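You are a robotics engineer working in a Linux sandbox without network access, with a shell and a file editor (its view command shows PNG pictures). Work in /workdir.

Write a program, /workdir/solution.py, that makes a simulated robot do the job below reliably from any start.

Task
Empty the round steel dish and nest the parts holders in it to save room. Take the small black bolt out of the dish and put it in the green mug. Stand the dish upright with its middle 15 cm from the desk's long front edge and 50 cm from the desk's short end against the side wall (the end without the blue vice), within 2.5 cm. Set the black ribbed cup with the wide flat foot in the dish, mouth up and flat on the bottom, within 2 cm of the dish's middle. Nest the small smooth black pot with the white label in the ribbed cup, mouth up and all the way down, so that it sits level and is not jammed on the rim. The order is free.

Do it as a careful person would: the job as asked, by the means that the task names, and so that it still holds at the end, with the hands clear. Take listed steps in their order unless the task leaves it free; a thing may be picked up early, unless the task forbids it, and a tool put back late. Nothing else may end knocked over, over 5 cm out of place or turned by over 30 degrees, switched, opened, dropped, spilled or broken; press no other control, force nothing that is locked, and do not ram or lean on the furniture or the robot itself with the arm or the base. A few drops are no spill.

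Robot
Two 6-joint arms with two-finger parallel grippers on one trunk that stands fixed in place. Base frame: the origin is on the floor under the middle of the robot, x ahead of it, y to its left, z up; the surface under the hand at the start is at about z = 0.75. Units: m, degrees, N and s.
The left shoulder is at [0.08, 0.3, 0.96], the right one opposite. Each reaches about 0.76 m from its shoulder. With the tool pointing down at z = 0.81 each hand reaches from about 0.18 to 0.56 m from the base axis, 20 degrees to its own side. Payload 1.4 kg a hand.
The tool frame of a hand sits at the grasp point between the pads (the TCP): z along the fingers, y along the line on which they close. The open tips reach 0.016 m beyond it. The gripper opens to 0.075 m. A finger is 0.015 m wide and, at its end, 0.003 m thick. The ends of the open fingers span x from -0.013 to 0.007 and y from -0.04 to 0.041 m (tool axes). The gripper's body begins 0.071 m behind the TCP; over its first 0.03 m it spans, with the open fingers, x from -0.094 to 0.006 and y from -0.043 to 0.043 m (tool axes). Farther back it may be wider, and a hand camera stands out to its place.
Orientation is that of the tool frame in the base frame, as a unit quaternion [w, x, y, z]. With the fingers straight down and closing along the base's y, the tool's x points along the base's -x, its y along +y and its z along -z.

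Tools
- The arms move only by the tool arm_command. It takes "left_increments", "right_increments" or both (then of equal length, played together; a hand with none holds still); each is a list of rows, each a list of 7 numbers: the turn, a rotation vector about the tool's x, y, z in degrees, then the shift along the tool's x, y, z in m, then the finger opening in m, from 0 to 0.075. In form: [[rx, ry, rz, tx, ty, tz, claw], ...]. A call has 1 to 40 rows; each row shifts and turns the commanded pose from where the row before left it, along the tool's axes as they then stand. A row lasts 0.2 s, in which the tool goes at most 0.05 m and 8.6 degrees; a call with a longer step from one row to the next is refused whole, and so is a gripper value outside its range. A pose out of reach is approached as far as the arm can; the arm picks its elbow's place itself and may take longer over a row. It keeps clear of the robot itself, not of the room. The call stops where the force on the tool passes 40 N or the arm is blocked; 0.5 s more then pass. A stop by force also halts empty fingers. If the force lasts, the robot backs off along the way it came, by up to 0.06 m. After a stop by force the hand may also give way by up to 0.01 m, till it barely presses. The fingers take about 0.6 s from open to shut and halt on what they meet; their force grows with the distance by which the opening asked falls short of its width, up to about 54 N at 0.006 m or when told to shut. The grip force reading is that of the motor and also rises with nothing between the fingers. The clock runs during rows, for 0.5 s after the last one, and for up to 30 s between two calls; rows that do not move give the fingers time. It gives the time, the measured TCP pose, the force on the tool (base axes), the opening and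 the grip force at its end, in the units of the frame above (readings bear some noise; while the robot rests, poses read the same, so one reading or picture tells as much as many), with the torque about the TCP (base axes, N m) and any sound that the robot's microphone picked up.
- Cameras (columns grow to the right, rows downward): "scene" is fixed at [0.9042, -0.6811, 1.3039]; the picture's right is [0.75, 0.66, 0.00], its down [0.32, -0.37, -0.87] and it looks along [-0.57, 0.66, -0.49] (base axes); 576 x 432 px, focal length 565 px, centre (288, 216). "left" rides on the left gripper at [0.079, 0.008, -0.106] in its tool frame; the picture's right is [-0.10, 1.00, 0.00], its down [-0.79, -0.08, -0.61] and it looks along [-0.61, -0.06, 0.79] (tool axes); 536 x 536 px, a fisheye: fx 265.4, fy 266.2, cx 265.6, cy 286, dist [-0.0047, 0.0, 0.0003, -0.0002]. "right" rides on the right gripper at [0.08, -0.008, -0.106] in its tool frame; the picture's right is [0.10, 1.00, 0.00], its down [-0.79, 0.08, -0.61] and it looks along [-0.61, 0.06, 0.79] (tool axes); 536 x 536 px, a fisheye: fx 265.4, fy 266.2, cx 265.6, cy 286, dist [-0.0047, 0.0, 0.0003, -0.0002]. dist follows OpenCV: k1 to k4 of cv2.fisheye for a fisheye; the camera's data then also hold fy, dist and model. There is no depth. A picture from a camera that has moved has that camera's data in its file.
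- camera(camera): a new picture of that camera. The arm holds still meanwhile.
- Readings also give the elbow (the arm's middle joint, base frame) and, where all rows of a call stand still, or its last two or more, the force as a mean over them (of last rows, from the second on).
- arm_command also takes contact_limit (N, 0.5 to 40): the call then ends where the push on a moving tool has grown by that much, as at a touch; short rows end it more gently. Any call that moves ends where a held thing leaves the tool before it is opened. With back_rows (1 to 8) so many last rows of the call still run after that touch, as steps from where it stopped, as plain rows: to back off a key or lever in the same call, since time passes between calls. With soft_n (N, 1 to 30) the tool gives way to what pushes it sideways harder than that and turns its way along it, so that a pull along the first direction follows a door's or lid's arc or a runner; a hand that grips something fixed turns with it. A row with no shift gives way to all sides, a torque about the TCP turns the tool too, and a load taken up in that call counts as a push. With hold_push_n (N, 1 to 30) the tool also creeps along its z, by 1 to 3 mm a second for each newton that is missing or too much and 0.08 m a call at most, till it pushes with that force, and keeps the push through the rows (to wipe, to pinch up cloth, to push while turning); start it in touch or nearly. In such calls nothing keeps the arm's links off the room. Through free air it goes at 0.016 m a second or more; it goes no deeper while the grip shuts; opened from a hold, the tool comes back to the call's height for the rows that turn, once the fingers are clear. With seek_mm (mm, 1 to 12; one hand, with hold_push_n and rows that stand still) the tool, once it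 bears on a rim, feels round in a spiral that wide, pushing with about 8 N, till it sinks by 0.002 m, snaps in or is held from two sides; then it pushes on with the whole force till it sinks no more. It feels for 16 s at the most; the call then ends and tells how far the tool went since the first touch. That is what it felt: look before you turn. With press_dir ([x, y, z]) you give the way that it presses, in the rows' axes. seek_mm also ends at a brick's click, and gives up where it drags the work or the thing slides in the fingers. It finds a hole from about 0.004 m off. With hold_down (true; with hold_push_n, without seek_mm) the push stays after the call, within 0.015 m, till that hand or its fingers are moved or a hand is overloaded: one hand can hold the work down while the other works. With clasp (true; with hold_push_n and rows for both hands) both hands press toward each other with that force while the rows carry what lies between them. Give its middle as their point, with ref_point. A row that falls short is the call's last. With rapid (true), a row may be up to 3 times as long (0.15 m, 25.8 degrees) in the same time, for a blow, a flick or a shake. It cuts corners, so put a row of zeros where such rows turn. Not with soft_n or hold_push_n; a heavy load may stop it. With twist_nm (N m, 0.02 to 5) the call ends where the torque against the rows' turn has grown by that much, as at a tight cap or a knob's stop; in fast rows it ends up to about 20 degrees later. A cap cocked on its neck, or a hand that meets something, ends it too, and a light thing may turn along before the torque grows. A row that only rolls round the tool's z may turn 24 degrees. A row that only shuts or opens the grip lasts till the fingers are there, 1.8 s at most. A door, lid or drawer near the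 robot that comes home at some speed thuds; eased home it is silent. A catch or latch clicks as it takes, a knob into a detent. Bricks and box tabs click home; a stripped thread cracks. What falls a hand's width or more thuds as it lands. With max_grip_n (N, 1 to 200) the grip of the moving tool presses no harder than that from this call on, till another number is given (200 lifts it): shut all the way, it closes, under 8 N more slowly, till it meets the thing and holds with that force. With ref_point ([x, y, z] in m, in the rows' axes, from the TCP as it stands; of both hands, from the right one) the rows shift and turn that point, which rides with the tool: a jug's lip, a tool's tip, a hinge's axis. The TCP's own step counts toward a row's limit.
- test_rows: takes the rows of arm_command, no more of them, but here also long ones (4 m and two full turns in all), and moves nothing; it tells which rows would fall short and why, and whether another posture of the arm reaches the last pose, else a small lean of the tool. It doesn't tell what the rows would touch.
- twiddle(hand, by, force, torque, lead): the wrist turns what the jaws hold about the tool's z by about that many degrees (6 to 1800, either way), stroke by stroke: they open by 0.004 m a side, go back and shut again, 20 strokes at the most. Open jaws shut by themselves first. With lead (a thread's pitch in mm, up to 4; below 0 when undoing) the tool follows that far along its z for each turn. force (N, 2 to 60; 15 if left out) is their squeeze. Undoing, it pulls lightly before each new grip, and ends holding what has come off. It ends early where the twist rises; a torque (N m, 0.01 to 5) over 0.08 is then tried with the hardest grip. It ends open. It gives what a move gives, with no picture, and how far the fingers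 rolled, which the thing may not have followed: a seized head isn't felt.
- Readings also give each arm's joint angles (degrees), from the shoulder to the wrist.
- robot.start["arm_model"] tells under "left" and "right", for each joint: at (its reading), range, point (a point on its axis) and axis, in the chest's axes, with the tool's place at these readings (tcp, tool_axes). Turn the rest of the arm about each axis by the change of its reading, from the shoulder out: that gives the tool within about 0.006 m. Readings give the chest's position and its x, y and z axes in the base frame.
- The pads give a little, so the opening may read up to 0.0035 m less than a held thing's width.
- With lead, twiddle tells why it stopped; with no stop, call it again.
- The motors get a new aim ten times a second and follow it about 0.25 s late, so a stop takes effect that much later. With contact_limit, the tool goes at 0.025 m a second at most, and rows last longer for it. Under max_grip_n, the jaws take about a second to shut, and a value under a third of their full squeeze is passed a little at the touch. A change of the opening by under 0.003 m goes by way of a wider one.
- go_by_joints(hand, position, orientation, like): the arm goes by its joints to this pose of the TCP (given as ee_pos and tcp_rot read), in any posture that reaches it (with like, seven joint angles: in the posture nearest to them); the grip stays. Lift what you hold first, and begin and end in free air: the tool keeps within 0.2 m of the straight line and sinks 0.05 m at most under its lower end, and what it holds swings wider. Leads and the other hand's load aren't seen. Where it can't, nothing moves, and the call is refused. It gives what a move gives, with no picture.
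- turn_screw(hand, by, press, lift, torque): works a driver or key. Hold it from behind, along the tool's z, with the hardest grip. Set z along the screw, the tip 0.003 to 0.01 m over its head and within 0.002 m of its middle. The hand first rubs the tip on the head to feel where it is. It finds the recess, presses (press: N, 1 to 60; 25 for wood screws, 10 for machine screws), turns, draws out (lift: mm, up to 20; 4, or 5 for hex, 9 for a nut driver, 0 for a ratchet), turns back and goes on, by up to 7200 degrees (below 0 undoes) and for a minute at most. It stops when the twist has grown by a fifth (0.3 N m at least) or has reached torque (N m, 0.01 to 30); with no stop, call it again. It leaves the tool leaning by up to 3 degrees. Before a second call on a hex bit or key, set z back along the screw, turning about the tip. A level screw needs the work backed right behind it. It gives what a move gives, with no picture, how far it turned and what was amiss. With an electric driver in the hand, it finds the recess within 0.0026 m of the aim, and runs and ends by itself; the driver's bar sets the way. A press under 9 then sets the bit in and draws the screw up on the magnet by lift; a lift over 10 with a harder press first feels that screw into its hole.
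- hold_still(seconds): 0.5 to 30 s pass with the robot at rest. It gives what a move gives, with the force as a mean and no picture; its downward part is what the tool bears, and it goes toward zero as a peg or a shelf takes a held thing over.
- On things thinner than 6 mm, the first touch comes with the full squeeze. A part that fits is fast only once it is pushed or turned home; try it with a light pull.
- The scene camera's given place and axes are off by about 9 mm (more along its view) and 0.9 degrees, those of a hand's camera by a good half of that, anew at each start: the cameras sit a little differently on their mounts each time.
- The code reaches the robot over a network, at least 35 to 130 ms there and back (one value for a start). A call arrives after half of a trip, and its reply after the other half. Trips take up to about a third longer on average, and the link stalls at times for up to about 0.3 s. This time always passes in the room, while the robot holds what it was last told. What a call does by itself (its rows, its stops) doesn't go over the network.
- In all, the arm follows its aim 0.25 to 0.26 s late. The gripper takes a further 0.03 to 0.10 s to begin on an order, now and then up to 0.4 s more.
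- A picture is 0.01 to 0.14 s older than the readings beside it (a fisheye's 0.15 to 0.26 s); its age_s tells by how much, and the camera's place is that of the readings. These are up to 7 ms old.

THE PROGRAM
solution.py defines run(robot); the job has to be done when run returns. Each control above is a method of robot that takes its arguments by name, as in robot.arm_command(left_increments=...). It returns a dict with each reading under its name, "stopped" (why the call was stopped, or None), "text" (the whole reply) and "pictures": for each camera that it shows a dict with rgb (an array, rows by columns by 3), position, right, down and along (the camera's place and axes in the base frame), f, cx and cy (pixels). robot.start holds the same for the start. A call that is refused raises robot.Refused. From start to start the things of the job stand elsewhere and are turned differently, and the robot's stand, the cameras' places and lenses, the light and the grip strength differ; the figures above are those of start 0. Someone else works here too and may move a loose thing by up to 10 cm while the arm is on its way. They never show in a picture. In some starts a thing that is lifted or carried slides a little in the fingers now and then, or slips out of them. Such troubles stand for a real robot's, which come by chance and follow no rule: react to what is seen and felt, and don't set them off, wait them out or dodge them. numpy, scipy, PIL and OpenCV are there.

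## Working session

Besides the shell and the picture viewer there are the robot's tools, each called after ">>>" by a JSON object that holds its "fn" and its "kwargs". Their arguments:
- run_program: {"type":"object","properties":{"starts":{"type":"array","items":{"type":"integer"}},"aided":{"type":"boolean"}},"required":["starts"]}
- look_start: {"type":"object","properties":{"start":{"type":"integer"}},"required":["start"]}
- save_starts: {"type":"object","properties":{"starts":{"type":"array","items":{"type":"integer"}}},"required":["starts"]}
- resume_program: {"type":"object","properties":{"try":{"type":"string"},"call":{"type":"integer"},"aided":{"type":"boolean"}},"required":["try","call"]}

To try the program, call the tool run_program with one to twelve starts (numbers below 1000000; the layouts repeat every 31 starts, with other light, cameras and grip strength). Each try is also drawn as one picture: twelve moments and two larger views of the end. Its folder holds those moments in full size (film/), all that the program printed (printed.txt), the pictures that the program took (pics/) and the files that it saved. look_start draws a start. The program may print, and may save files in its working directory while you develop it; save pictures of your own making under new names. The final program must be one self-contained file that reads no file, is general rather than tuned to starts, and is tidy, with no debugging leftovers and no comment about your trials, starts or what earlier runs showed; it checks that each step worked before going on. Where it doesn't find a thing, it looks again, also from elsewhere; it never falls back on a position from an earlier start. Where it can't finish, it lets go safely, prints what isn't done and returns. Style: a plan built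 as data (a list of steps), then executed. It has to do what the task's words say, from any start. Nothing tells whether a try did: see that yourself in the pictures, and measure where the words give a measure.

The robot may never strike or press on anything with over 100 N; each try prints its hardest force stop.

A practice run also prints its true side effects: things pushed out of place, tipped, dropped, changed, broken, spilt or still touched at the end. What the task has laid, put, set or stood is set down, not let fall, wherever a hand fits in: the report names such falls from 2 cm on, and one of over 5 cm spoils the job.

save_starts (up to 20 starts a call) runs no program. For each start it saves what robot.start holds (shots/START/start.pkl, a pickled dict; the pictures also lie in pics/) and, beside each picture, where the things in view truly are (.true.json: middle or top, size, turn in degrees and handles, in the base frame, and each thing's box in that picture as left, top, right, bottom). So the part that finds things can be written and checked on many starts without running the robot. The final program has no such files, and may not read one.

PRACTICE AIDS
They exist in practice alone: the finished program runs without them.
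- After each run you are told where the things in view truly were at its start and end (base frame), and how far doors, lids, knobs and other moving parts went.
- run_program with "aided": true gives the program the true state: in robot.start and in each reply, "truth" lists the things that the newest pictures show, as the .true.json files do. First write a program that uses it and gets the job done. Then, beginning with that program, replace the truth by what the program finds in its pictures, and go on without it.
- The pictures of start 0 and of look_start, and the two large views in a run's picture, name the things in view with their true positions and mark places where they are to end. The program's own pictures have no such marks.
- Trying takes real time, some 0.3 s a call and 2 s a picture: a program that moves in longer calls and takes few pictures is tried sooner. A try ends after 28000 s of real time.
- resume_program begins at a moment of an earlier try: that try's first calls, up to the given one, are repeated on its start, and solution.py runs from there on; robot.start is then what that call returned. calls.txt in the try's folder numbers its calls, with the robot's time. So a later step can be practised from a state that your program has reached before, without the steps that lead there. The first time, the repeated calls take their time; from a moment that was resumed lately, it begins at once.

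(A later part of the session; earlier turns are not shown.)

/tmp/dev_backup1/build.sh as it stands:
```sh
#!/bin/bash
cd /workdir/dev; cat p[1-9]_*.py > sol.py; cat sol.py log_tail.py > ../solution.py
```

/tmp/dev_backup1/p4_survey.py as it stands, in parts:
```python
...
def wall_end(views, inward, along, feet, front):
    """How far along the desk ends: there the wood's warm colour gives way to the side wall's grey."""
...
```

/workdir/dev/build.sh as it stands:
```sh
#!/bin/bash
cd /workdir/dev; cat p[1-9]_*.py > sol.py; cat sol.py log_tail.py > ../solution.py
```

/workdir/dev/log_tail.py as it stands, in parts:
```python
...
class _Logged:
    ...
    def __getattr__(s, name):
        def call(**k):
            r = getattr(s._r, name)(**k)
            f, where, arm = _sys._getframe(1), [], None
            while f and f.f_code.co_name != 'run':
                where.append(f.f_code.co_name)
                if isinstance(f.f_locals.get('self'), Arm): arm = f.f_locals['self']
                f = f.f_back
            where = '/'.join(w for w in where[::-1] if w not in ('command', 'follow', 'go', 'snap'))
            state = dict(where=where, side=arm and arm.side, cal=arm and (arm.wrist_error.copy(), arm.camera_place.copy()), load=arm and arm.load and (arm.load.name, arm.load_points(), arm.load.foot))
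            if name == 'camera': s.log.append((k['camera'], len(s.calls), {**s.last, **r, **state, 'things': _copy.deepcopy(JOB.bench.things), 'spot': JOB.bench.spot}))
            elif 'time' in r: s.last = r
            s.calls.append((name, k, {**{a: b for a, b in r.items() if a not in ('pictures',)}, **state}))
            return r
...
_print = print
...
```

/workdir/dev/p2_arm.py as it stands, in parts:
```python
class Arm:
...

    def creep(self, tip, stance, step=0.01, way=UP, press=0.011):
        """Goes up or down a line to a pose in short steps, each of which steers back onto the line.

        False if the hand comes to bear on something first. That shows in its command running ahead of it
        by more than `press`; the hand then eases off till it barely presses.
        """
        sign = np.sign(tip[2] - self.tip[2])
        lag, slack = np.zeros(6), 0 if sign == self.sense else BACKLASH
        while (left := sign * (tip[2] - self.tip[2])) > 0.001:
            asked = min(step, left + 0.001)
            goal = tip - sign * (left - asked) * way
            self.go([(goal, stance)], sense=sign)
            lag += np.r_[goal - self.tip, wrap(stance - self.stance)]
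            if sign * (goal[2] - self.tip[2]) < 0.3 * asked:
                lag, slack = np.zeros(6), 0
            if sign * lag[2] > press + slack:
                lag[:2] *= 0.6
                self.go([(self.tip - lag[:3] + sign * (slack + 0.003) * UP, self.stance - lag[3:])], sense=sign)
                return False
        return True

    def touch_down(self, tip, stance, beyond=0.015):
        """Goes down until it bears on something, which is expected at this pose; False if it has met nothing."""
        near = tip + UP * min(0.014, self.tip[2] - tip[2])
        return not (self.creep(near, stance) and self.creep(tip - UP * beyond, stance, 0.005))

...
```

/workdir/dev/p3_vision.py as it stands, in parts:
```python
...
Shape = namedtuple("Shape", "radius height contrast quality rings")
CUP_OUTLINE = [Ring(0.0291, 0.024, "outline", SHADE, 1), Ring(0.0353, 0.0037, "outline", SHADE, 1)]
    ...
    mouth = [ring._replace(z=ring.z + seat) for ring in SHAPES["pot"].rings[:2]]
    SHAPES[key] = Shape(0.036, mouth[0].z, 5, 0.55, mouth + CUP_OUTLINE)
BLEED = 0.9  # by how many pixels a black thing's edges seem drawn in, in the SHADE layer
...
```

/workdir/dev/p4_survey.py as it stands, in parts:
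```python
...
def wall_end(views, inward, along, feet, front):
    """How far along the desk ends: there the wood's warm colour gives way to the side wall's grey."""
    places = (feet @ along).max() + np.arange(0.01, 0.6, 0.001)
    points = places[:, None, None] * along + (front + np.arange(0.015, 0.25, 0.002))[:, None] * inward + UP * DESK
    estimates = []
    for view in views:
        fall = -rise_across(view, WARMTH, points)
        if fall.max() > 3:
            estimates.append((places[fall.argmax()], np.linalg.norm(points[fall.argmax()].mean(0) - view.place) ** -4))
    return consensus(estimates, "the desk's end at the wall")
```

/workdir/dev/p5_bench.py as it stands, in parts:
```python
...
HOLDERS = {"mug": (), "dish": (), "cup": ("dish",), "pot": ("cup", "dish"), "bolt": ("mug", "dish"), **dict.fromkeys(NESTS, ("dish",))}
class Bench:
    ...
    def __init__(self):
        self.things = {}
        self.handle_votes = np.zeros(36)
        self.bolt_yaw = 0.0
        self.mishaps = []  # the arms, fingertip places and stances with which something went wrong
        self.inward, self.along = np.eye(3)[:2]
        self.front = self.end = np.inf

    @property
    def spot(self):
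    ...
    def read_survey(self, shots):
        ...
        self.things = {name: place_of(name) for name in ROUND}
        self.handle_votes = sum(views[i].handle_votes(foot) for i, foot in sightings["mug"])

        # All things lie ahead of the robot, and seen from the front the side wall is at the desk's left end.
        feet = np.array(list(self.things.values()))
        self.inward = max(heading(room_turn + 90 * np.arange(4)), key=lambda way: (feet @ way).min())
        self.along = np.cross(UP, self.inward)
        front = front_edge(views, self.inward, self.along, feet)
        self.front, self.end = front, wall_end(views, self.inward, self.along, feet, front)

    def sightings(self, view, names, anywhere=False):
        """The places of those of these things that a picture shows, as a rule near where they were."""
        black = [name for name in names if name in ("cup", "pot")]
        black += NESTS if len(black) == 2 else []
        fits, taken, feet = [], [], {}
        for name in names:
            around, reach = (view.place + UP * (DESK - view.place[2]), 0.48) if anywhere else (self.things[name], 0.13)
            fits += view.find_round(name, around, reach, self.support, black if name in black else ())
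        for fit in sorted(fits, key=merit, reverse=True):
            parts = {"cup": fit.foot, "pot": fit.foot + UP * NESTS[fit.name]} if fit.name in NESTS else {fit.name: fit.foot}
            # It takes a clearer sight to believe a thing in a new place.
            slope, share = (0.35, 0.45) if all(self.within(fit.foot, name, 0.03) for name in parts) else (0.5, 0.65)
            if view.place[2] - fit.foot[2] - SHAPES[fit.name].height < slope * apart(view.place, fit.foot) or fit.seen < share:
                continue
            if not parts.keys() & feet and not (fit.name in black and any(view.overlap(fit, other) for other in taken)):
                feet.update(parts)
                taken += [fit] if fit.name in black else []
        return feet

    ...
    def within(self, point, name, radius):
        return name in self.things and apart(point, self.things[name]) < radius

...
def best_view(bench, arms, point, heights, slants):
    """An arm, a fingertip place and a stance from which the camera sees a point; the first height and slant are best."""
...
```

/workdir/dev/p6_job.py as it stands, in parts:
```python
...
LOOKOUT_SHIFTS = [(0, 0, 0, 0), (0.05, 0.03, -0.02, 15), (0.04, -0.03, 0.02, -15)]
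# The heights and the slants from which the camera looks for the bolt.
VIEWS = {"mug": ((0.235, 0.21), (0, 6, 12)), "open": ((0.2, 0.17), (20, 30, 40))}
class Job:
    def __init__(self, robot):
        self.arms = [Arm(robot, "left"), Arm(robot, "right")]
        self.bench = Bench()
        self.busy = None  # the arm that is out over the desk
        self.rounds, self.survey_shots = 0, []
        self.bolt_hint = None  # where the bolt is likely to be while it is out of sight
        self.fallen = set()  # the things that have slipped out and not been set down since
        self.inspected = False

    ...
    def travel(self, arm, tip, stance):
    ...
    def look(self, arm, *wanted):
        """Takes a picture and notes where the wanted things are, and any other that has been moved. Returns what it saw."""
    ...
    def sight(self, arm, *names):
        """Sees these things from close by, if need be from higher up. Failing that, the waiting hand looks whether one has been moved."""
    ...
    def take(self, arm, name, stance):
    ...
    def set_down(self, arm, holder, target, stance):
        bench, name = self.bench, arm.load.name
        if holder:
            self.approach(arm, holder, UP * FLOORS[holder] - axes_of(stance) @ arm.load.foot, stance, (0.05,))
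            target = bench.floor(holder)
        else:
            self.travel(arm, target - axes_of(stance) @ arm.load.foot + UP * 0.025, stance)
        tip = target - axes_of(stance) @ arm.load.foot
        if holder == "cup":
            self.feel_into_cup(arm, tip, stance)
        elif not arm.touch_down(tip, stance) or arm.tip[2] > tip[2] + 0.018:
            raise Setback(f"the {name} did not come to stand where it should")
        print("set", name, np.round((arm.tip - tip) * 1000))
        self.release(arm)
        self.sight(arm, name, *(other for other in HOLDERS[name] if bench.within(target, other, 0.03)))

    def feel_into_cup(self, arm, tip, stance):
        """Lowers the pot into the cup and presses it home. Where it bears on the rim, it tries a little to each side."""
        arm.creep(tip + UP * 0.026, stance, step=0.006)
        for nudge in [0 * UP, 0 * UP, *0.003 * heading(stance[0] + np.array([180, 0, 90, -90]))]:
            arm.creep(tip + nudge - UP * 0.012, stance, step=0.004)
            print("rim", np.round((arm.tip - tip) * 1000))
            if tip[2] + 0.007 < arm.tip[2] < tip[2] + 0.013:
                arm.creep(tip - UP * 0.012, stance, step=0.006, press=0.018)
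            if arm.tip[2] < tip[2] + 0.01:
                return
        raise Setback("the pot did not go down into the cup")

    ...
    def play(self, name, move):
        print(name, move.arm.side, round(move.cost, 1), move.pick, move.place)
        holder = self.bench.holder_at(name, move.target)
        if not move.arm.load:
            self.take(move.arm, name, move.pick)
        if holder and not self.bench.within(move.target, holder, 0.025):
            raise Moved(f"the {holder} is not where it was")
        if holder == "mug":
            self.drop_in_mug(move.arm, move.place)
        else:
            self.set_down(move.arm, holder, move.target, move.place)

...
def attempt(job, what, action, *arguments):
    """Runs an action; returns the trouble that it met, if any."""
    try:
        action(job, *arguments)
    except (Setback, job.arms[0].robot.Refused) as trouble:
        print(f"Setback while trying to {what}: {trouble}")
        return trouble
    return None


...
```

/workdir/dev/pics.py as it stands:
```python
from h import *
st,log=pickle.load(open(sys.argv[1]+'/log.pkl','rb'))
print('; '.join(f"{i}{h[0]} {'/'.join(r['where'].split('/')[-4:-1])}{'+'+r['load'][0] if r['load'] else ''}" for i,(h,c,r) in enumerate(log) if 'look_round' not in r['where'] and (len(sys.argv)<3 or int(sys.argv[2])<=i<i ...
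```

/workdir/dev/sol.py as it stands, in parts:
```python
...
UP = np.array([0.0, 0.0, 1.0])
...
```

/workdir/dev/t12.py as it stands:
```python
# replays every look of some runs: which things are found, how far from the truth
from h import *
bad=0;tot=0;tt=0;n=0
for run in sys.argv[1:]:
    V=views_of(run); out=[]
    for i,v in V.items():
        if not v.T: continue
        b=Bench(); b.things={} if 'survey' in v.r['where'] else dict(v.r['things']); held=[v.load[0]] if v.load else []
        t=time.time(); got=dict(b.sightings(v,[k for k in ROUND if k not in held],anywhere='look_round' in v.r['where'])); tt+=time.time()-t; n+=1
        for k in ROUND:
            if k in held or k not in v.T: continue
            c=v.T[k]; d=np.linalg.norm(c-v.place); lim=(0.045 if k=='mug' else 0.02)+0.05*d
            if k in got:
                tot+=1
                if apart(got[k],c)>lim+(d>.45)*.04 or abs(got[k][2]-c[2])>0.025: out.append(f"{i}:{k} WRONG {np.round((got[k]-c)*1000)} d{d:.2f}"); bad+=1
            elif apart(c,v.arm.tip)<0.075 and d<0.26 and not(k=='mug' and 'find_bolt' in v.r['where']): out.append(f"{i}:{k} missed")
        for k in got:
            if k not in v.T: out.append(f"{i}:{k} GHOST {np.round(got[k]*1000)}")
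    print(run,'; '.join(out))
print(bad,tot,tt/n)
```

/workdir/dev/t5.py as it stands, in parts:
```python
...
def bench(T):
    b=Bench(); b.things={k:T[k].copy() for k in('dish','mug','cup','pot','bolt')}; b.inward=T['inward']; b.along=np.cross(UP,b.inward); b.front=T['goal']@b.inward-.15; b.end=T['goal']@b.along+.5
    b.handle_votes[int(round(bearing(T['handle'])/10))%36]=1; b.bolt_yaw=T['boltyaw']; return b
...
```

```bash
cd /workdir && python3 - <<'EOF'
import re
def sub(f,a,b,n=1):
    s=open(f).read(); assert s.count(a)==n,(f,a,s.count(a)); open(f,'w').write(s.replace(a,b))
A,V,S,B,J='dev/p2_arm.py','dev/p3_vision.py','dev/p4_survey.py','dev/p5_bench.py','dev/p6_job.py'
sub(A,'way=UP, press=0.011):','way=UP, press=0.016):')
sub(A,'self.creep(tip - UP * beyond, stance, 0.005))','self.creep(tip - UP * beyond, stance, 0.005, press=0.011))')
sub(J,'arm.creep(tip + nudge - UP * 0.012, stance, step=0.004)','arm.creep(tip + nudge - UP * 0.012, stance, step=0.004, press=0.011)')
sub(J,'arm.creep(tip + UP * 0.026, stance, step=0.006)','arm.creep(tip + UP * 0.026, stance, step=0.006, press=0.011)')
sub(V,'Shape(0.036, mouth[0].z, 5, 0.55, mouth + CUP_OUTLINE)','Shape(0.036, mouth[0].z, 5, 0.5, mouth + CUP_OUTLINE)')
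sub(B,'else (0.5, 0.65)','else (0.5, 0.65 if fit.name in black else 0.55)')
sub(S,'''    """How far along the desk ends: there the wood's warm colour gives way to the side wall's grey."""''',
'''    """How far along the desk ends: just before that, the wood's warm colour gives way to the side wall's grey."""''')
sub(S,'estimates.append((places[fall.argmax()], np','estimates.append((places[fall.argmax()] + 0.004, np')
sub(B,'''        self.front = self.end = np.inf
''','''        self.front = self.end = np.inf
        self.surveyed_dish = None
''')
sub(B,'''        self.front, self.end = front, wall_end(views, self.inward, self.along, feet, front)
''','''        self.front, self.end = front, wall_end(views, self.inward, self.along, feet, front)
        self.surveyed_dish = self.things["dish"]

    def meet_halfway(self):
        """The hand that takes the dish finds it a little off from where the survey put it.

        About half of that is the arm's own error, so the desk's edges are shifted by as much. Returns the shift.
        """
        shift = np.zeros(3)
        if self.surveyed_dish is not None and self.within(self.surveyed_dish, "dish", 0.022):
            shift = (self.things["dish"] - self.surveyed_dish) * [0.5, 0.5, 0]
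        self.front, self.end, self.surveyed_dish = self.front + shift @ self.inward, self.end + shift @ self.along, None
        return shift
''')
sub(J,'''            self.take(move.arm, name, move.pick)
''','''            self.take(move.arm, name, move.pick)
        if name == "dish":
            move = move._replace(target=move.target + self.bench.meet_halfway())
''')
sub(J,'''        self.sight(arm, name, *(other for other in HOLDERS[name] if bench.within(target, other, 0.03)))
''','''        self.confirm(arm, name, [other for other in HOLDERS[name] if bench.within(target, other, 0.03)])

    def confirm(self, arm, name, holders):
        """Sees a thing stand upright where it was set down, and what holds it; if need be from another place."""
        self.unsure.add(name)
        if missing := {name, *holders} - self.look(arm, name, *holders):
            if view := best_view(self.bench, [arm], self.bench.things[name], *VIEWS["open"]):
                self.travel(*view)
            self.sight(arm, *missing)
        self.unsure.discard(name)
''')
s=open(J).read().replace('self.fallen = set()  # the things that have slipped out and not been set down since','self.unsure = set()  # the things that have slipped out or gone unseen, and have not been set down well since').replace('self.fallen','self.unsure')
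s=s.replace('except (Setback, job.arms[0].robot.Refused) as trouble:','except Exception as trouble:')
s=s.replace('# The heights and the slants from which the camera looks for the bolt.','# The heights and the slants from which the camera looks into the mug, and at things in the open.')
open(J,'w').write(s)
open('dev/log_tail.py','a').write('''
_attempt = attempt
def attempt(job, what, action, *arguments):
    t = _attempt(job, what, action, *arguments)
    if t is not None and not isinstance(t, Setback):
        import traceback; _print('CRASH', ''.join(traceback.format_exception(t))[-900:])
    return t
''')
EOF
tail -12 dev/log_tail.py; bash dev/build.sh; time python3 dev/t12.py runs/018_* runs/017_start4 runs/017_start13
```

```text
_print = print
def print(*a):
    s = ' '.join(map(str, a))
    open('trace.txt', 'a').write(s + '\n')
    if s[0].isupper(): _print(s.replace('Setback while trying to ', '')[:150])

_attempt = attempt
def attempt(job, what, action, *arguments):
    t = _attempt(job, what, action, *arguments)
    if t is not None and not isinstance(t, Setback):
        import traceback; _print('CRASH', ''.join(traceback.format_exception(t))[-900:])
    return t
runs/018_start15 40:cup missed; 41:cup missed
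runs/018_start16 
runs/018_start17 
runs/018_start18 
runs/018_start19 
runs/018_start21 
runs/018_start22 
runs/018_start23 
runs/017_start4 45:pot missed; 46:pot missed
runs/017_start13 
0 613 1.082529920899407
real	6m42.485s
user	6m36.566s
sys	0m4.343s
```

```bash
cd /workdir && bash dev/build.sh && python3 -c "import ast;ast.parse(open('solution.py').read())" && grep -c meet_halfway solution.py
```

```text
2
```

>>> {"fn": "run_program", "kwargs": {"starts": [24,25,26,27,28,29,30,31,32,33,37,41], "aided": true}}

```text
start 24: the program ran to its end; ended at 242 s after 228 calls; force stops 0; side effects: none; picture: runs/019_start24/film.png
truly, at the start (base frame, m): short five-millimetre bolt middle [0.56, -0.091, 0.767], turned -90.0 degrees; mug middle [0.478, -0.281, 0.797], turned 111.0 degrees; steel parts dish middle [0.56, -0.08, 0.771], turned -90.0 degrees; desk front strip top [0.545, -0.55, 0.75], turned -90.0 degrees; ribbed end cap middle [0.603, 0.321, 0.762], turned -143.0 degrees; small black pot middle [0.501, 0.35, 0.767], turned 141.0 degrees; cross screwdriver middle [0.715, -0.5, 0.765], turned -82.0 degrees; vented controller lid middle [0.759, -0.072, 0.784], turned -61.0 degrees; black controller box middle [0.766, -0.069, 0.766], turned -69.0 degrees
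truly, at the end (base frame, m): mug middle [0.478, -0.281, 0.797], turned 111.0 degrees; steel parts dish middle [0.577, 0.094, 0.771], turned -74.0 degrees; desk front strip top [0.545, -0.55, 0.75], turned -90.0 degrees; ribbed end cap middle [0.59, 0.089, 0.776], turned -167.0 degrees; small black pot middle [0.59, 0.089, 0.788], turned 111.0 degrees
truly, parts that move: controller power button slides from 0 (shut) to 2 (open) mm: -0 at the start, -0 to -0 on the way, -0 at the end
solution.py:649: RuntimeWarning: invalid value encountered in multiply
  return (self.front + FROM_FRONT) * self.inward + (self.end - FROM_END) * self.along + UP * DESK
All done.

start 25: the program ran to its end; ended at 271 s after 250 calls; force stops 0; side effects: none; picture: runs/019_start25/film.png
truly, at the start (base frame, m): short five-millimetre bolt middle [0.51, -0.091, 0.767], turned -90.0 degrees; mug middle [0.536, -0.239, 0.797], turned 9.0 degrees; steel parts dish middle [0.51, -0.08, 0.771], turned -90.0 degrees; desk front strip top [0.495, -0.55, 0.75], turned -90.0 degrees; ribbed end cap middle [0.584, 0.399, 0.762], turned 81.0 degrees; small black pot middle [0.443, 0.32, 0.767], turned 105.0 degrees; cross screwdriver middle [0.665, -0.5, 0.765], turned -82.0 degrees; vented controller lid middle [0.709, -0.072, 0.784], turned -61.0 degrees; black controller box middle [0.716, -0.069, 0.766], turned -69.0 degrees; yellow bolt middle [0.665, -0.64, 0.768], turned -78.0 degrees; yellow nut middle [0.665, -0.64, 0.764], turned -78.0 degrees
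truly, at the end (base frame, m): mug middle [0.536, -0.239, 0.797], turned 9.0 degrees; steel parts dish middle [0.517, 0.101, 0.771], turned -69.0 degrees; desk front strip top [0.495, -0.55, 0.75], turned -90.0 degrees; ribbed end cap middle [0.521, 0.098, 0.776], turned 59.0 degrees; small black pot middle [0.521, 0.098, 0.79], turned 75.0 degrees
truly, parts that move: controller power button slides from 0 (shut) to 2 (open) mm: -0 at the start, -0 to -0 on the way, -0 at the end
solution.py:649: RuntimeWarning: invalid value encountered in multiply
  return (self.front + FROM_FRONT) * self.inward + (self.end - FROM_END) * self.along + UP * DESK
set the ribbed cup in the dish: the cup is not where it was
All done.

start 26: the program ran to its end; ended at 245 s after 223 calls; force stops 0; side effects: none; picture: runs/019_start26/film.png
truly, at the start (base frame, m): short five-millimetre bolt middle [0.46, -0.091, 0.767], turned -90.0 degrees; mug middle [0.387, -0.261, 0.797], turned -109.0 degrees; steel parts dish middle [0.46, -0.08, 0.771], turned -90.0 degrees; desk front strip top [0.445, -0.55, 0.75], turned -90.0 degrees; ribbed end cap middle [0.476, 0.37, 0.762], turned -14.0 degrees; small black pot middle [0.425, 0.267, 0.767], turned 160.0 degrees; cross screwdriver middle [0.615, -0.5, 0.765], turned -82.0 degrees; vented controller lid middle [0.659, -0.072, 0.784], turned -61.0 degrees; black controller box middle [0.666, -0.069, 0.766], turned -69.0 degrees; yellow bolt middle [0.615, -0.64, 0.768], turned -78.0 degrees; yellow nut middle [0.615, -0.64, 0.764], turned -78.0 degrees; medium eight-millimetre bolt middle [0.608, 0.223, 0.755], turned -80.0 degrees
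truly, at the end (base frame, m): mug middle [0.387, -0.261, 0.797], turned -109.0 degrees; steel parts dish middle [0.473, 0.103, 0.771], turned -71.0 degrees; desk front strip top [0.445, -0.55, 0.75], turned -90.0 degrees; ribbed end cap middle [0.471, 0.104, 0.776], turned -55.0 degrees; small black pot middle [0.471, 0.104, 0.79], turned 140.0 degrees; medium eight-millimetre bolt middle [0.608, 0.223, 0.755], turned -80.0 degrees
truly, parts that move: controller power button slides from 0 (shut) to 2 (open) mm: -0 at the start, -0 to -0 on the way, -0 at the end
solution.py:649: RuntimeWarning: invalid value encountered in multiply
  return (self.front + FROM_FRONT) * self.inward + (self.end - FROM_END) * self.along + UP * DESK
All done.

start 27: the program ran to its end; ended at 321 s after 285 calls; force stops 0; side effects: none; picture: runs/019_start27/film.png
truly, at the start (base frame, m): short five-millimetre bolt middle [0.56, -0.041, 0.767], turned -90.0 degrees; mug middle [0.51, -0.272, 0.797], turned -155.0 degrees; steel parts dish middle [0.56, -0.03, 0.771], turned -90.0 degrees; desk front strip top [0.545, -0.5, 0.75], turned -90.0 degrees; ribbed end cap middle [0.537, 0.385, 0.762], turned -100.0 degrees; small black pot middle [0.448, 0.292, 0.767], turned 4.0 degrees; cross screwdriver middle [0.715, -0.45, 0.765], turned -82.0 degrees
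truly, at the end (base frame, m): mug middle [0.51, -0.272, 0.797], turned -155.0 degrees; steel parts dish middle [0.566, 0.146, 0.771], turned -71.0 degrees; desk front strip top [0.545, -0.5, 0.75], turned -90.0 degrees; ribbed end cap middle [0.569, 0.144, 0.776], turned -130.0 degrees; small black pot middle [0.569, 0.144, 0.79], turned -16.0 degrees
truly, parts that move: controller power button slides from 0 (shut) to 2 (open) mm: -0 at the start, -0 to -0 on the way, -0 at the end
solution.py:649: RuntimeWarning: invalid value encountered in multiply
  return (self.front + FROM_FRONT) * self.inward + (self.end - FROM_END) * self.along + UP * DESK
put the bolt in the mug: the fingers did not get hold of the bolt
All done.

start 28: the program ran to its end; ended at 248 s after 227 calls; force stops 0; side effects: none; picture: runs/019_start28/film.png
truly, at the start (base frame, m): short five-millimetre bolt middle [0.51, -0.091, 0.767], turned -90.0 degrees; mug middle [0.502, -0.346, 0.797], turned 53.0 degrees; steel parts dish middle [0.51, -0.08, 0.771], turned -90.0 degrees; desk front strip top [0.495, -0.55, 0.75], turned -90.0 degrees; ribbed end cap middle [0.523, 0.32, 0.762], turned -152.0 degrees; small black pot middle [0.546, 0.223, 0.767], turned 99.0 degrees; cross screwdriver middle [0.665, -0.5, 0.765], turned -82.0 degrees; vented controller lid middle [0.709, -0.072, 0.784], turned -61.0 degrees; black controller box middle [0.716, -0.069, 0.766], turned -69.0 degrees; yellow bolt middle [0.665, -0.64, 0.768], turned -78.0 degrees
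truly, at the end (base frame, m): mug middle [0.502, -0.346, 0.797], turned 53.0 degrees; steel parts dish middle [0.521, 0.095, 0.771], turned -74.0 degrees; desk front strip top [0.495, -0.55, 0.75], turned -90.0 degrees; ribbed end cap middle [0.523, 0.095, 0.776], turned 176.0 degrees; small black pot middle [0.523, 0.095, 0.785], turned 99.0 degrees
truly, parts that move: controller power button slides from 0 (shut) to 2 (open) mm: -0 at the start, -0 to -0 on the way, -0 at the end
solution.py:649: RuntimeWarning: invalid value encountered in multiply
  return (self.front + FROM_FRONT) * self.inward + (self.end - FROM_END) * self.along + UP * DESK
All done.

start 29: the program ran to its end; ended at 239 s after 224 calls; force stops 0; side effects: none; picture: runs/019_start29/film.png
truly, at the start (base frame, m): short five-millimetre bolt middle [0.46, -0.041, 0.767], turned -90.0 degrees; mug middle [0.4, -0.264, 0.797], turned -74.0 degrees; steel parts dish middle [0.46, -0.03, 0.771], turned -90.0 degrees; desk front strip top [0.445, -0.5, 0.75], turned -90.0 degrees; ribbed end cap middle [0.391, 0.402, 0.762], turned -31.0 degrees; small black pot middle [0.414, 0.308, 0.767], turned -81.0 degrees; cross screwdriver middle [0.615, -0.45, 0.765], turned -82.0 degrees; yellow bolt middle [0.615, -0.59, 0.768], turned -78.0 degrees; yellow nut middle [0.615, -0.59, 0.764], turned -78.0 degrees; vented controller lid middle [0.659, -0.022, 0.784], turned -61.0 degrees; black controller box middle [0.666, -0.019, 0.766], turned -69.0 degrees; medium spanner middle [0.73, -0.52, 0.754], turned -28.0 degrees; big silver bolt middle [0.65, -0.65, 0.771], turned -78.0 degrees; big silver nut middle [0.65, -0.65, 0.765], turned -78.0 degrees; medium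 eight-millimetre bolt middle [0.608, 0.273, 0.755], turned -80.0 degrees
truly, at the end (base frame, m): mug middle [0.4, -0.264, 0.797], turned -74.0 degrees; steel parts dish middle [0.471, 0.155, 0.771], turned -68.0 degrees; desk front strip top [0.445, -0.5, 0.75], turned -90.0 degrees; ribbed end cap middle [0.469, 0.157, 0.776], turned -61.0 degrees; small black pot middle [0.469, 0.157, 0.79], turned -100.0 degrees; medium eight-millimetre bolt middle [0.608, 0.273, 0.755], turned -80.0 degrees
truly, parts that move: controller power button slides from 0 (shut) to 2 (open) mm: -0 at the start, -0 to -0 on the way, -0 at the end
solution.py:649: RuntimeWarning: invalid value encountered in multiply
  return (self.front + FROM_FRONT) * self.inward + (self.end - FROM_END) * self.along + UP * DESK
All done.

start 30: the program ran to its end; ended at 230 s after 217 calls; force stops 0; side effects: none; picture: runs/019_start30/film.png
truly, at the start (base frame, m): short five-millimetre bolt middle [0.51, -0.091, 0.767], turned -90.0 degrees; mug middle [0.423, -0.256, 0.797], turned -115.0 degrees; steel parts dish middle [0.51, -0.08, 0.771], turned -90.0 degrees; desk front strip top [0.495, -0.55, 0.75], turned -90.0 degrees; ribbed end cap middle [0.503, 0.322, 0.762], turned -176.0 degrees; small black pot middle [0.482, 0.232, 0.767], turned 124.0 degrees; medium eight-millimetre bolt middle [0.658, 0.223, 0.755], turned -80.0 degrees; cross screwdriver middle [0.665, -0.5, 0.765], turned -82.0 degrees; long eight-millimetre bolt middle [0.651, 0.513, 0.755], turned -100.0 degrees; short eight-millimetre bolt middle [0.716, 0.499, 0.755], turned -60.0 degrees; vented controller lid middle [0.709, -0.072, 0.784], turned -61.0 degrees; black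 controller box middle [0.716, -0.069, 0.766], turned -69.0 degrees; yellow bolt middle [0.665, -0.64, 0.768], turned -78.0 degrees; yellow nut middle [0.665, -0.64, 0.764], turned -78.0 degrees
truly, at the end (base frame, m): mug middle [0.423, -0.256, 0.797], turned -115.0 degrees; steel parts dish middle [0.52, 0.097, 0.771], turned -72.0 degrees; desk front strip top [0.495, -0.55, 0.75], turned -90.0 degrees; ribbed end cap middle [0.524, 0.092, 0.776], turned 144.0 degrees; small black pot middle [0.524, 0.092, 0.79], turned 104.0 degrees
truly, parts that move: controller power button slides from 0 (shut) to 2 (open) mm: -0 at the start, -0 to -0 on the way, -0 at the end
solution.py:649: RuntimeWarning: invalid value encountered in multiply
  return (self.front + FROM_FRONT) * self.inward + (self.end - FROM_END) * self.along + UP * DESK
All done.

start 31: the program ran to its end; ended at 233 s after 230 calls; force stops 0; side effects: none; picture: runs/019_start31/film.png
truly, at the start (base frame, m): short five-millimetre bolt middle [0.51, -0.091, 0.767], turned -90.0 degrees; mug middle [0.502, -0.349, 0.797], turned -79.0 degrees; steel parts dish middle [0.51, -0.08, 0.771], turned -90.0 degrees; desk front strip top [0.495, -0.55, 0.75], turned -90.0 degrees; ribbed end cap middle [0.563, 0.26, 0.762], turned 111.0 degrees; small black pot middle [0.405, 0.206, 0.767], turned -80.0 degrees; medium eight-millimetre bolt middle [0.658, 0.223, 0.755], turned -80.0 degrees; cross screwdriver middle [0.665, -0.5, 0.765], turned -82.0 degrees; long eight-millimetre bolt middle [0.651, 0.513, 0.755], turned -100.0 degrees; short eight-millimetre bolt middle [0.716, 0.499, 0.755], turned -60.0 degrees; vented controller lid middle [0.709, -0.072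, 0.784], turned -61.0 degrees; black controller box middle [0.716, -0.069, 0.766], turned -69.0 degrees; yellow bolt middle [0.665, -0.64, 0.768], turned -78.0 degrees; yellow nut middle [0.665, -0.64, 0.764], turned -78.0 degrees
truly, at the end (base frame, m): mug middle [0.502, -0.348, 0.797], turned -79.0 degrees; steel parts dish middle [0.517, 0.1, 0.771], turned -71.0 degrees; desk front strip top [0.495, -0.55, 0.75], turned -90.0 degrees; ribbed end cap middle [0.518, 0.097, 0.776], turned 90.0 degrees; small black pot middle [0.518, 0.097, 0.785], turned -90.0 degrees
truly, parts that move: controller power button slides from 0 (shut) to 2 (open) mm: -0 at the start, -0 to -0 on the way, -0 at the end
solution.py:649: RuntimeWarning: invalid value encountered in multiply
  return (self.front + FROM_FRONT) * self.inward + (self.end - FROM_END) * self.along + UP * DESK
All done.

start 32: the program ran to its end; ended at 233 s after 229 calls; force stops 0; side effects: none; picture: runs/019_start32/film.png
truly, at the start (base frame, m): short five-millimetre bolt middle [0.51, -0.091, 0.767], turned -90.0 degrees; mug middle [0.521, -0.288, 0.797], turned -106.0 degrees; steel parts dish middle [0.51, -0.08, 0.771], turned -90.0 degrees; desk front strip top [0.495, -0.55, 0.75], turned -90.0 degrees; ribbed end cap middle [0.566, 0.252, 0.762], turned 51.0 degrees; small black pot middle [0.435, 0.286, 0.767], turned 64.0 degrees; medium eight-millimetre bolt middle [0.658, 0.223, 0.755], turned -80.0 degrees; cross screwdriver middle [0.665, -0.5, 0.765], turned -82.0 degrees; long eight-millimetre bolt middle [0.651, 0.513, 0.755], turned -100.0 degrees; short eight-millimetre bolt middle [0.716, 0.499, 0.755], turned -60.0 degrees; vented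 controller lid middle [0.709, -0.072, 0.784], turned -61.0 degrees; black controller box middle [0.716, -0.069, 0.766], turned -69.0 degrees; yellow bolt middle [0.665, -0.64, 0.768], turned -78.0 degrees; yellow nut middle [0.665, -0.64, 0.764], turned -78.0 degrees
truly, at the end (base frame, m): mug middle [0.521, -0.288, 0.797], turned -106.0 degrees; steel parts dish middle [0.519, 0.101, 0.771], turned -76.0 degrees; desk front strip top [0.495, -0.55, 0.75], turned -90.0 degrees; ribbed end cap middle [0.522, 0.097, 0.776], turned 32.0 degrees; small black pot middle [0.522, 0.097, 0.79], turned 44.0 degrees
truly, parts that move: controller power button slides from 0 (shut) to 2 (open) mm: -0 at the start, -0 to -0 on the way, -0 at the end
solution.py:649: RuntimeWarning: invalid value encountered in multiply
  return (self.front + FROM_FRONT) * self.inward + (self.end - FROM_END) * self.along + UP * DESK
All done.

start 33: the program ran to its end; ended at 237 s after 224 calls; force stops 0; side effects: none; picture: runs/019_start33/film.png
truly, at the start (base frame, m): short five-millimetre bolt middle [0.51, -0.091, 0.767], turned -90.0 degrees; mug middle [0.533, -0.375, 0.797], turned 139.0 degrees; steel parts dish middle [0.51, -0.08, 0.771], turned -90.0 degrees; desk front strip top [0.495, -0.55, 0.75], turned -90.0 degrees; ribbed end cap middle [0.596, 0.266, 0.762], turned -5.0 degrees; small black pot middle [0.452, 0.251, 0.767], turned 91.0 degrees; medium eight-millimetre bolt middle [0.658, 0.223, 0.755], turned -80.0 degrees; cross screwdriver middle [0.665, -0.5, 0.765], turned -82.0 degrees; long eight-millimetre bolt middle [0.651, 0.513, 0.755], turned -100.0 degrees; short eight-millimetre bolt middle [0.716, 0.499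, 0.755], turned -60.0 degrees; vented controller lid middle [0.709, -0.072, 0.784], turned -61.0 degrees; black controller box middle [0.716, -0.069, 0.766], turned -69.0 degrees; yellow bolt middle [0.665, -0.64, 0.768], turned -78.0 degrees; yellow nut middle [0.665, -0.64, 0.764], turned -78.0 degrees
truly, at the end (base frame, m): mug middle [0.533, -0.375, 0.797], turned 139.0 degrees; steel parts dish middle [0.519, 0.1, 0.771], turned -71.0 degrees; desk front strip top [0.495, -0.55, 0.75], turned -90.0 degrees; ribbed end cap middle [0.526, 0.098, 0.776], turned -26.0 degrees; small black pot middle [0.526, 0.098, 0.788], turned 72.0 degrees
truly, parts that move: controller power button slides from 0 (shut) to 2 (open) mm: -0 at the start, -0 to -0 on the way, -0 at the end
solution.py:649: RuntimeWarning: invalid value encountered in multiply
  return (self.front + FROM_FRONT) * self.inward + (self.end - FROM_END) * self.along + UP * DESK
All done.

start 37: the program ran to its end; ended at 384 s after 357 calls; force stops 0; side effects: none; picture: runs/019_start37/film.png
truly, at the start (base frame, m): short five-millimetre bolt middle [0.46, -0.141, 0.767], turned -90.0 degrees; mug middle [0.505, -0.314, 0.797], turned -20.0 degrees; steel parts dish middle [0.46, -0.13, 0.771], turned -90.0 degrees; desk front strip top [0.445, -0.6, 0.75], turned -90.0 degrees; ribbed end cap middle [0.378, 0.26, 0.762], turned 174.0 degrees; small black pot middle [0.498, 0.237, 0.767], turned 117.0 degrees; medium eight-millimetre bolt middle [0.608, 0.173, 0.755], turned -80.0 degrees; long eight-millimetre bolt middle [0.601, 0.463, 0.755], turned -100.0 degrees; vented controller lid middle [0.659, -0.122, 0.784], turned -61.0 degrees; short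 eight-millimetre bolt middle [0.666, 0.449, 0.755], turned -60.0 degrees; cross screwdriver middle [0.615, -0.55, 0.765], turned -82.0 degrees; black controller box middle [0.666, -0.119, 0.766], turned -69.0 degrees; chalk stub middle [0.719, 0.488, 0.755], turned -66.0 degrees; chalk stick middle [0.751, 0.478, 0.755], turned -80.0 degrees; black controller box cord middle [0.767, 0.128, 0.764]; long six-millimetre bolt middle [0.745, 0.063, 0.754], turned 110.0 degrees
truly, at the end (base frame, m): mug middle [0.505, -0.315, 0.797], turned -20.0 degrees; steel parts dish middle [0.473, 0.051, 0.771], turned -68.0 degrees; desk front strip top [0.445, -0.6, 0.75], turned -90.0 degrees; ribbed end cap middle [0.469, 0.047, 0.776], turned 152.0 degrees; small black pot middle [0.469, 0.047, 0.789], turned 92.0 degrees; medium eight-millimetre bolt middle [0.608, 0.173, 0.755], turned -80.0 degrees
truly, parts that move: controller power button slides from 0 (shut) to 2 (open) mm: -0 at the start, -0 to -0 on the way, -0 at the end
solution.py:649: RuntimeWarning: invalid value encountered in multiply
  return (self.front + FROM_FRONT) * self.inward + (self.end - FROM_END) * self.along + UP * DESK
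nest the pot in the cup: the pot is not where it was
nest the pot in the cup: the pot did not go down into the cup
All done.

start 41: the program ran to its end; ended at 314 s after 308 calls; force stops 0; side effects: none; picture: runs/019_start41/film.png
truly, at the start (base frame, m): short five-millimetre bolt middle [0.261, -0.46, 0.767], turned -135.0 degrees; mug middle [0.099, -0.53, 0.797], turned -49.0 degrees; steel parts dish middle [0.269, -0.453, 0.771], turned -135.0 degrees; ribbed end cap middle [0.584, -0.223, 0.762], turned 114.0 degrees; small black pot middle [0.486, -0.135, 0.767], turned -71.0 degrees; vented controller lid middle [0.415, -0.588, 0.784], turned -106.0 degrees; black controller box middle [0.422, -0.59, 0.766], turned -114.0 degrees; medium eight-millimetre bolt middle [0.587, -0.343, 0.755], turned -125.0 degrees
truly, at the end (base frame, m): mug middle [0.099, -0.53, 0.797], turned -50.0 degrees; steel parts dish middle [0.402, -0.338, 0.771], turned -105.0 degrees; ribbed end cap middle [0.408, -0.341, 0.776], turned 99.0 degrees; small black pot middle [0.407, -0.341, 0.795], turned -105.0 degrees; vented controller lid middle [0.415, -0.588, 0.784], turned -106.0 degrees; medium eight-millimetre bolt middle [0.587, -0.343, 0.755], turned -125.0 degrees; black controller box middle [0.422, -0.59, 0.766], turned -114.0 degrees
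truly, parts that move: controller power button slides from 0 (shut) to 2 (open) mm: -0 at the start, -0 to -0 on the way, -0 at the end
solution.py:649: RuntimeWarning: invalid value encountered in multiply
  return (self.front + FROM_FRONT) * self.inward + (self.end - FROM_END) * self.along + UP * DESK
set the ribbed cup in the dish: the cup is not where it was
nest the pot in the cup: the cup was not seen from close by
recover: the left arm was stopped: stopped in row 1 (left hand): the arm was blocked (forearm on something outside); the commanded pose is now the mea
All done.
```

```bash
cd /workdir && sed -i "s/'spot': JOB.bench.spot}/'spot': JOB.bench.spot if JOB.surveyed() else 0 * UP}/" dev/log_tail.py; python3 dev/ev.py runs/019_*; cat runs/019_start41/trace.txt; python3 dev/pics.py runs/019_start41
```

```text
019_start24 dish [7, -6] spot [2, -2] cup 14 pot 0 z7 t2 bolt 17 z760 | 
019_start25 dish [-3, 1] spot [-3, 2] cup 5 pot 0 z9 t1 bolt 21 z760 | 19:cup [-27, -91, 0] t0
019_start26 dish [3, 3] spot [-3, 3] cup 2 pot 0 z9 t1 bolt 21 z760 | 
019_start27 dish [-4, -4] spot [-2, -3] cup 4 pot 0 z9 t1 bolt 21 z760 | 
019_start28 dish [1, -5] spot [-5, -4] cup 2 pot 0 z4 t0 bolt 19 z760 | 
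019_start29 dish [1, 5] spot [0, 6] cup 3 pot 0 z9 t1 bolt 18 z760 | 
019_start30 dish [0, -3] spot [-5, -14] cup 6 pot 0 z9 t1 bolt 16 z760 | 
019_start31 dish [-3, 0] spot [-11, -3] cup 3 pot 0 z4 t0 bolt 19 z760 | 
019_start32 dish [-1, 1] spot [-4, -2] cup 5 pot 0 z9 t1 bolt 25 z760 | 
019_start33 dish [-1, 0] spot [-6, -8] cup 7 pot 0 z7 t0 bolt 20 z760 | 
019_start37 dish [3, 1] spot [1, 8] cup 6 pot 0 z8 t1 bolt 14 z760 | 23:pot [19, -76, 0] t0
019_start41 dish [3, -5] spot [0, -2] cup 7 pot 1 z14 t17 bolt 21 z760 | 18:cup [-40, -48, 0] t0
bolt in dish 24
bolt right 0.6 [50.  0.  0.] [ 0. 20.  0.]
bolt in dish 31
bolt in dish 23
bolt in mug 40
dish right 0.1 [-40.  15. -22.] [-10.  15. -22.]
set dish [-1. -1. -5.]
cup right 0.3 [10. 20.  0.] [ 0. 20.  0.]
Setback while trying to set the ribbed cup in the dish: the cup is not where it was
cup right 0.1 [ 0. 15.  0.] [-10.  15.   0.]
gauge [-1. -0.  0.]
gauge [ 0. -0. -0.]
set cup [2. 0. 1.]
pot right 0.0 [20. 15.  0.] [-10.  15.   0.]
gauge [ 1.  0. -1.]
gauge [ 1.  0. -1.]
rim [ 2. -0. 14.]
rim [ 3. -0. 13.]
rim [ 3. -0. 13.]
set pot [ 2. -0.  5.]
Setback while trying to nest the pot in the cup: the cup was not seen from close by
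Setback while trying to recover: the left arm was stopped: stopped in row 1 (left hand): the arm was blocked (forearm on something outside); the commanded pose is now the measured one
pot right 0.0 [-10.  15.   0.] [-10.  15.   0.]
gauge []
gauge []
rim [1. 0. 9.]
set pot [ 2. -0.  9.]
All done.
7r attempt/attempt/find_bolt; 8r take/approach/sight; 9r take/approach/sight; 10r drop_in_mug/approach/sight+bolt; 11r drop_in_mug/approach/sight+bolt; 12r bring/play/drop_in_mug; 13r attempt/attempt/find_bolt; 14r take/approach/sight; 15r take/approach/sight; 16r play/set_down/confirm; 17r take/approach/sight; 18r take/approach/sight; 19r take/approach/sight; 20r take/approach/sight; 21r bring/play/take+cup; 22r set_down/approach/sight+cup; 23r play/set_down/confirm; 24r take/approach/sight; 25r take/approach/sight; 26r bring/play/take+pot; 27r set_down/approach/sight+pot; 28r play/set_down/confirm; 29r set_down/confirm/sight; 30r set_down/confirm/sight; 31l set_down/confirm/sight; 33r take/approach/sight; 34r take/approach/sight; 35r bring/play/take+pot; 36r set_down/approach/sight+pot; 37r play/set_down/confirm; 38l attempt/attempt/inspect; 39r attempt/attempt/inspect
```

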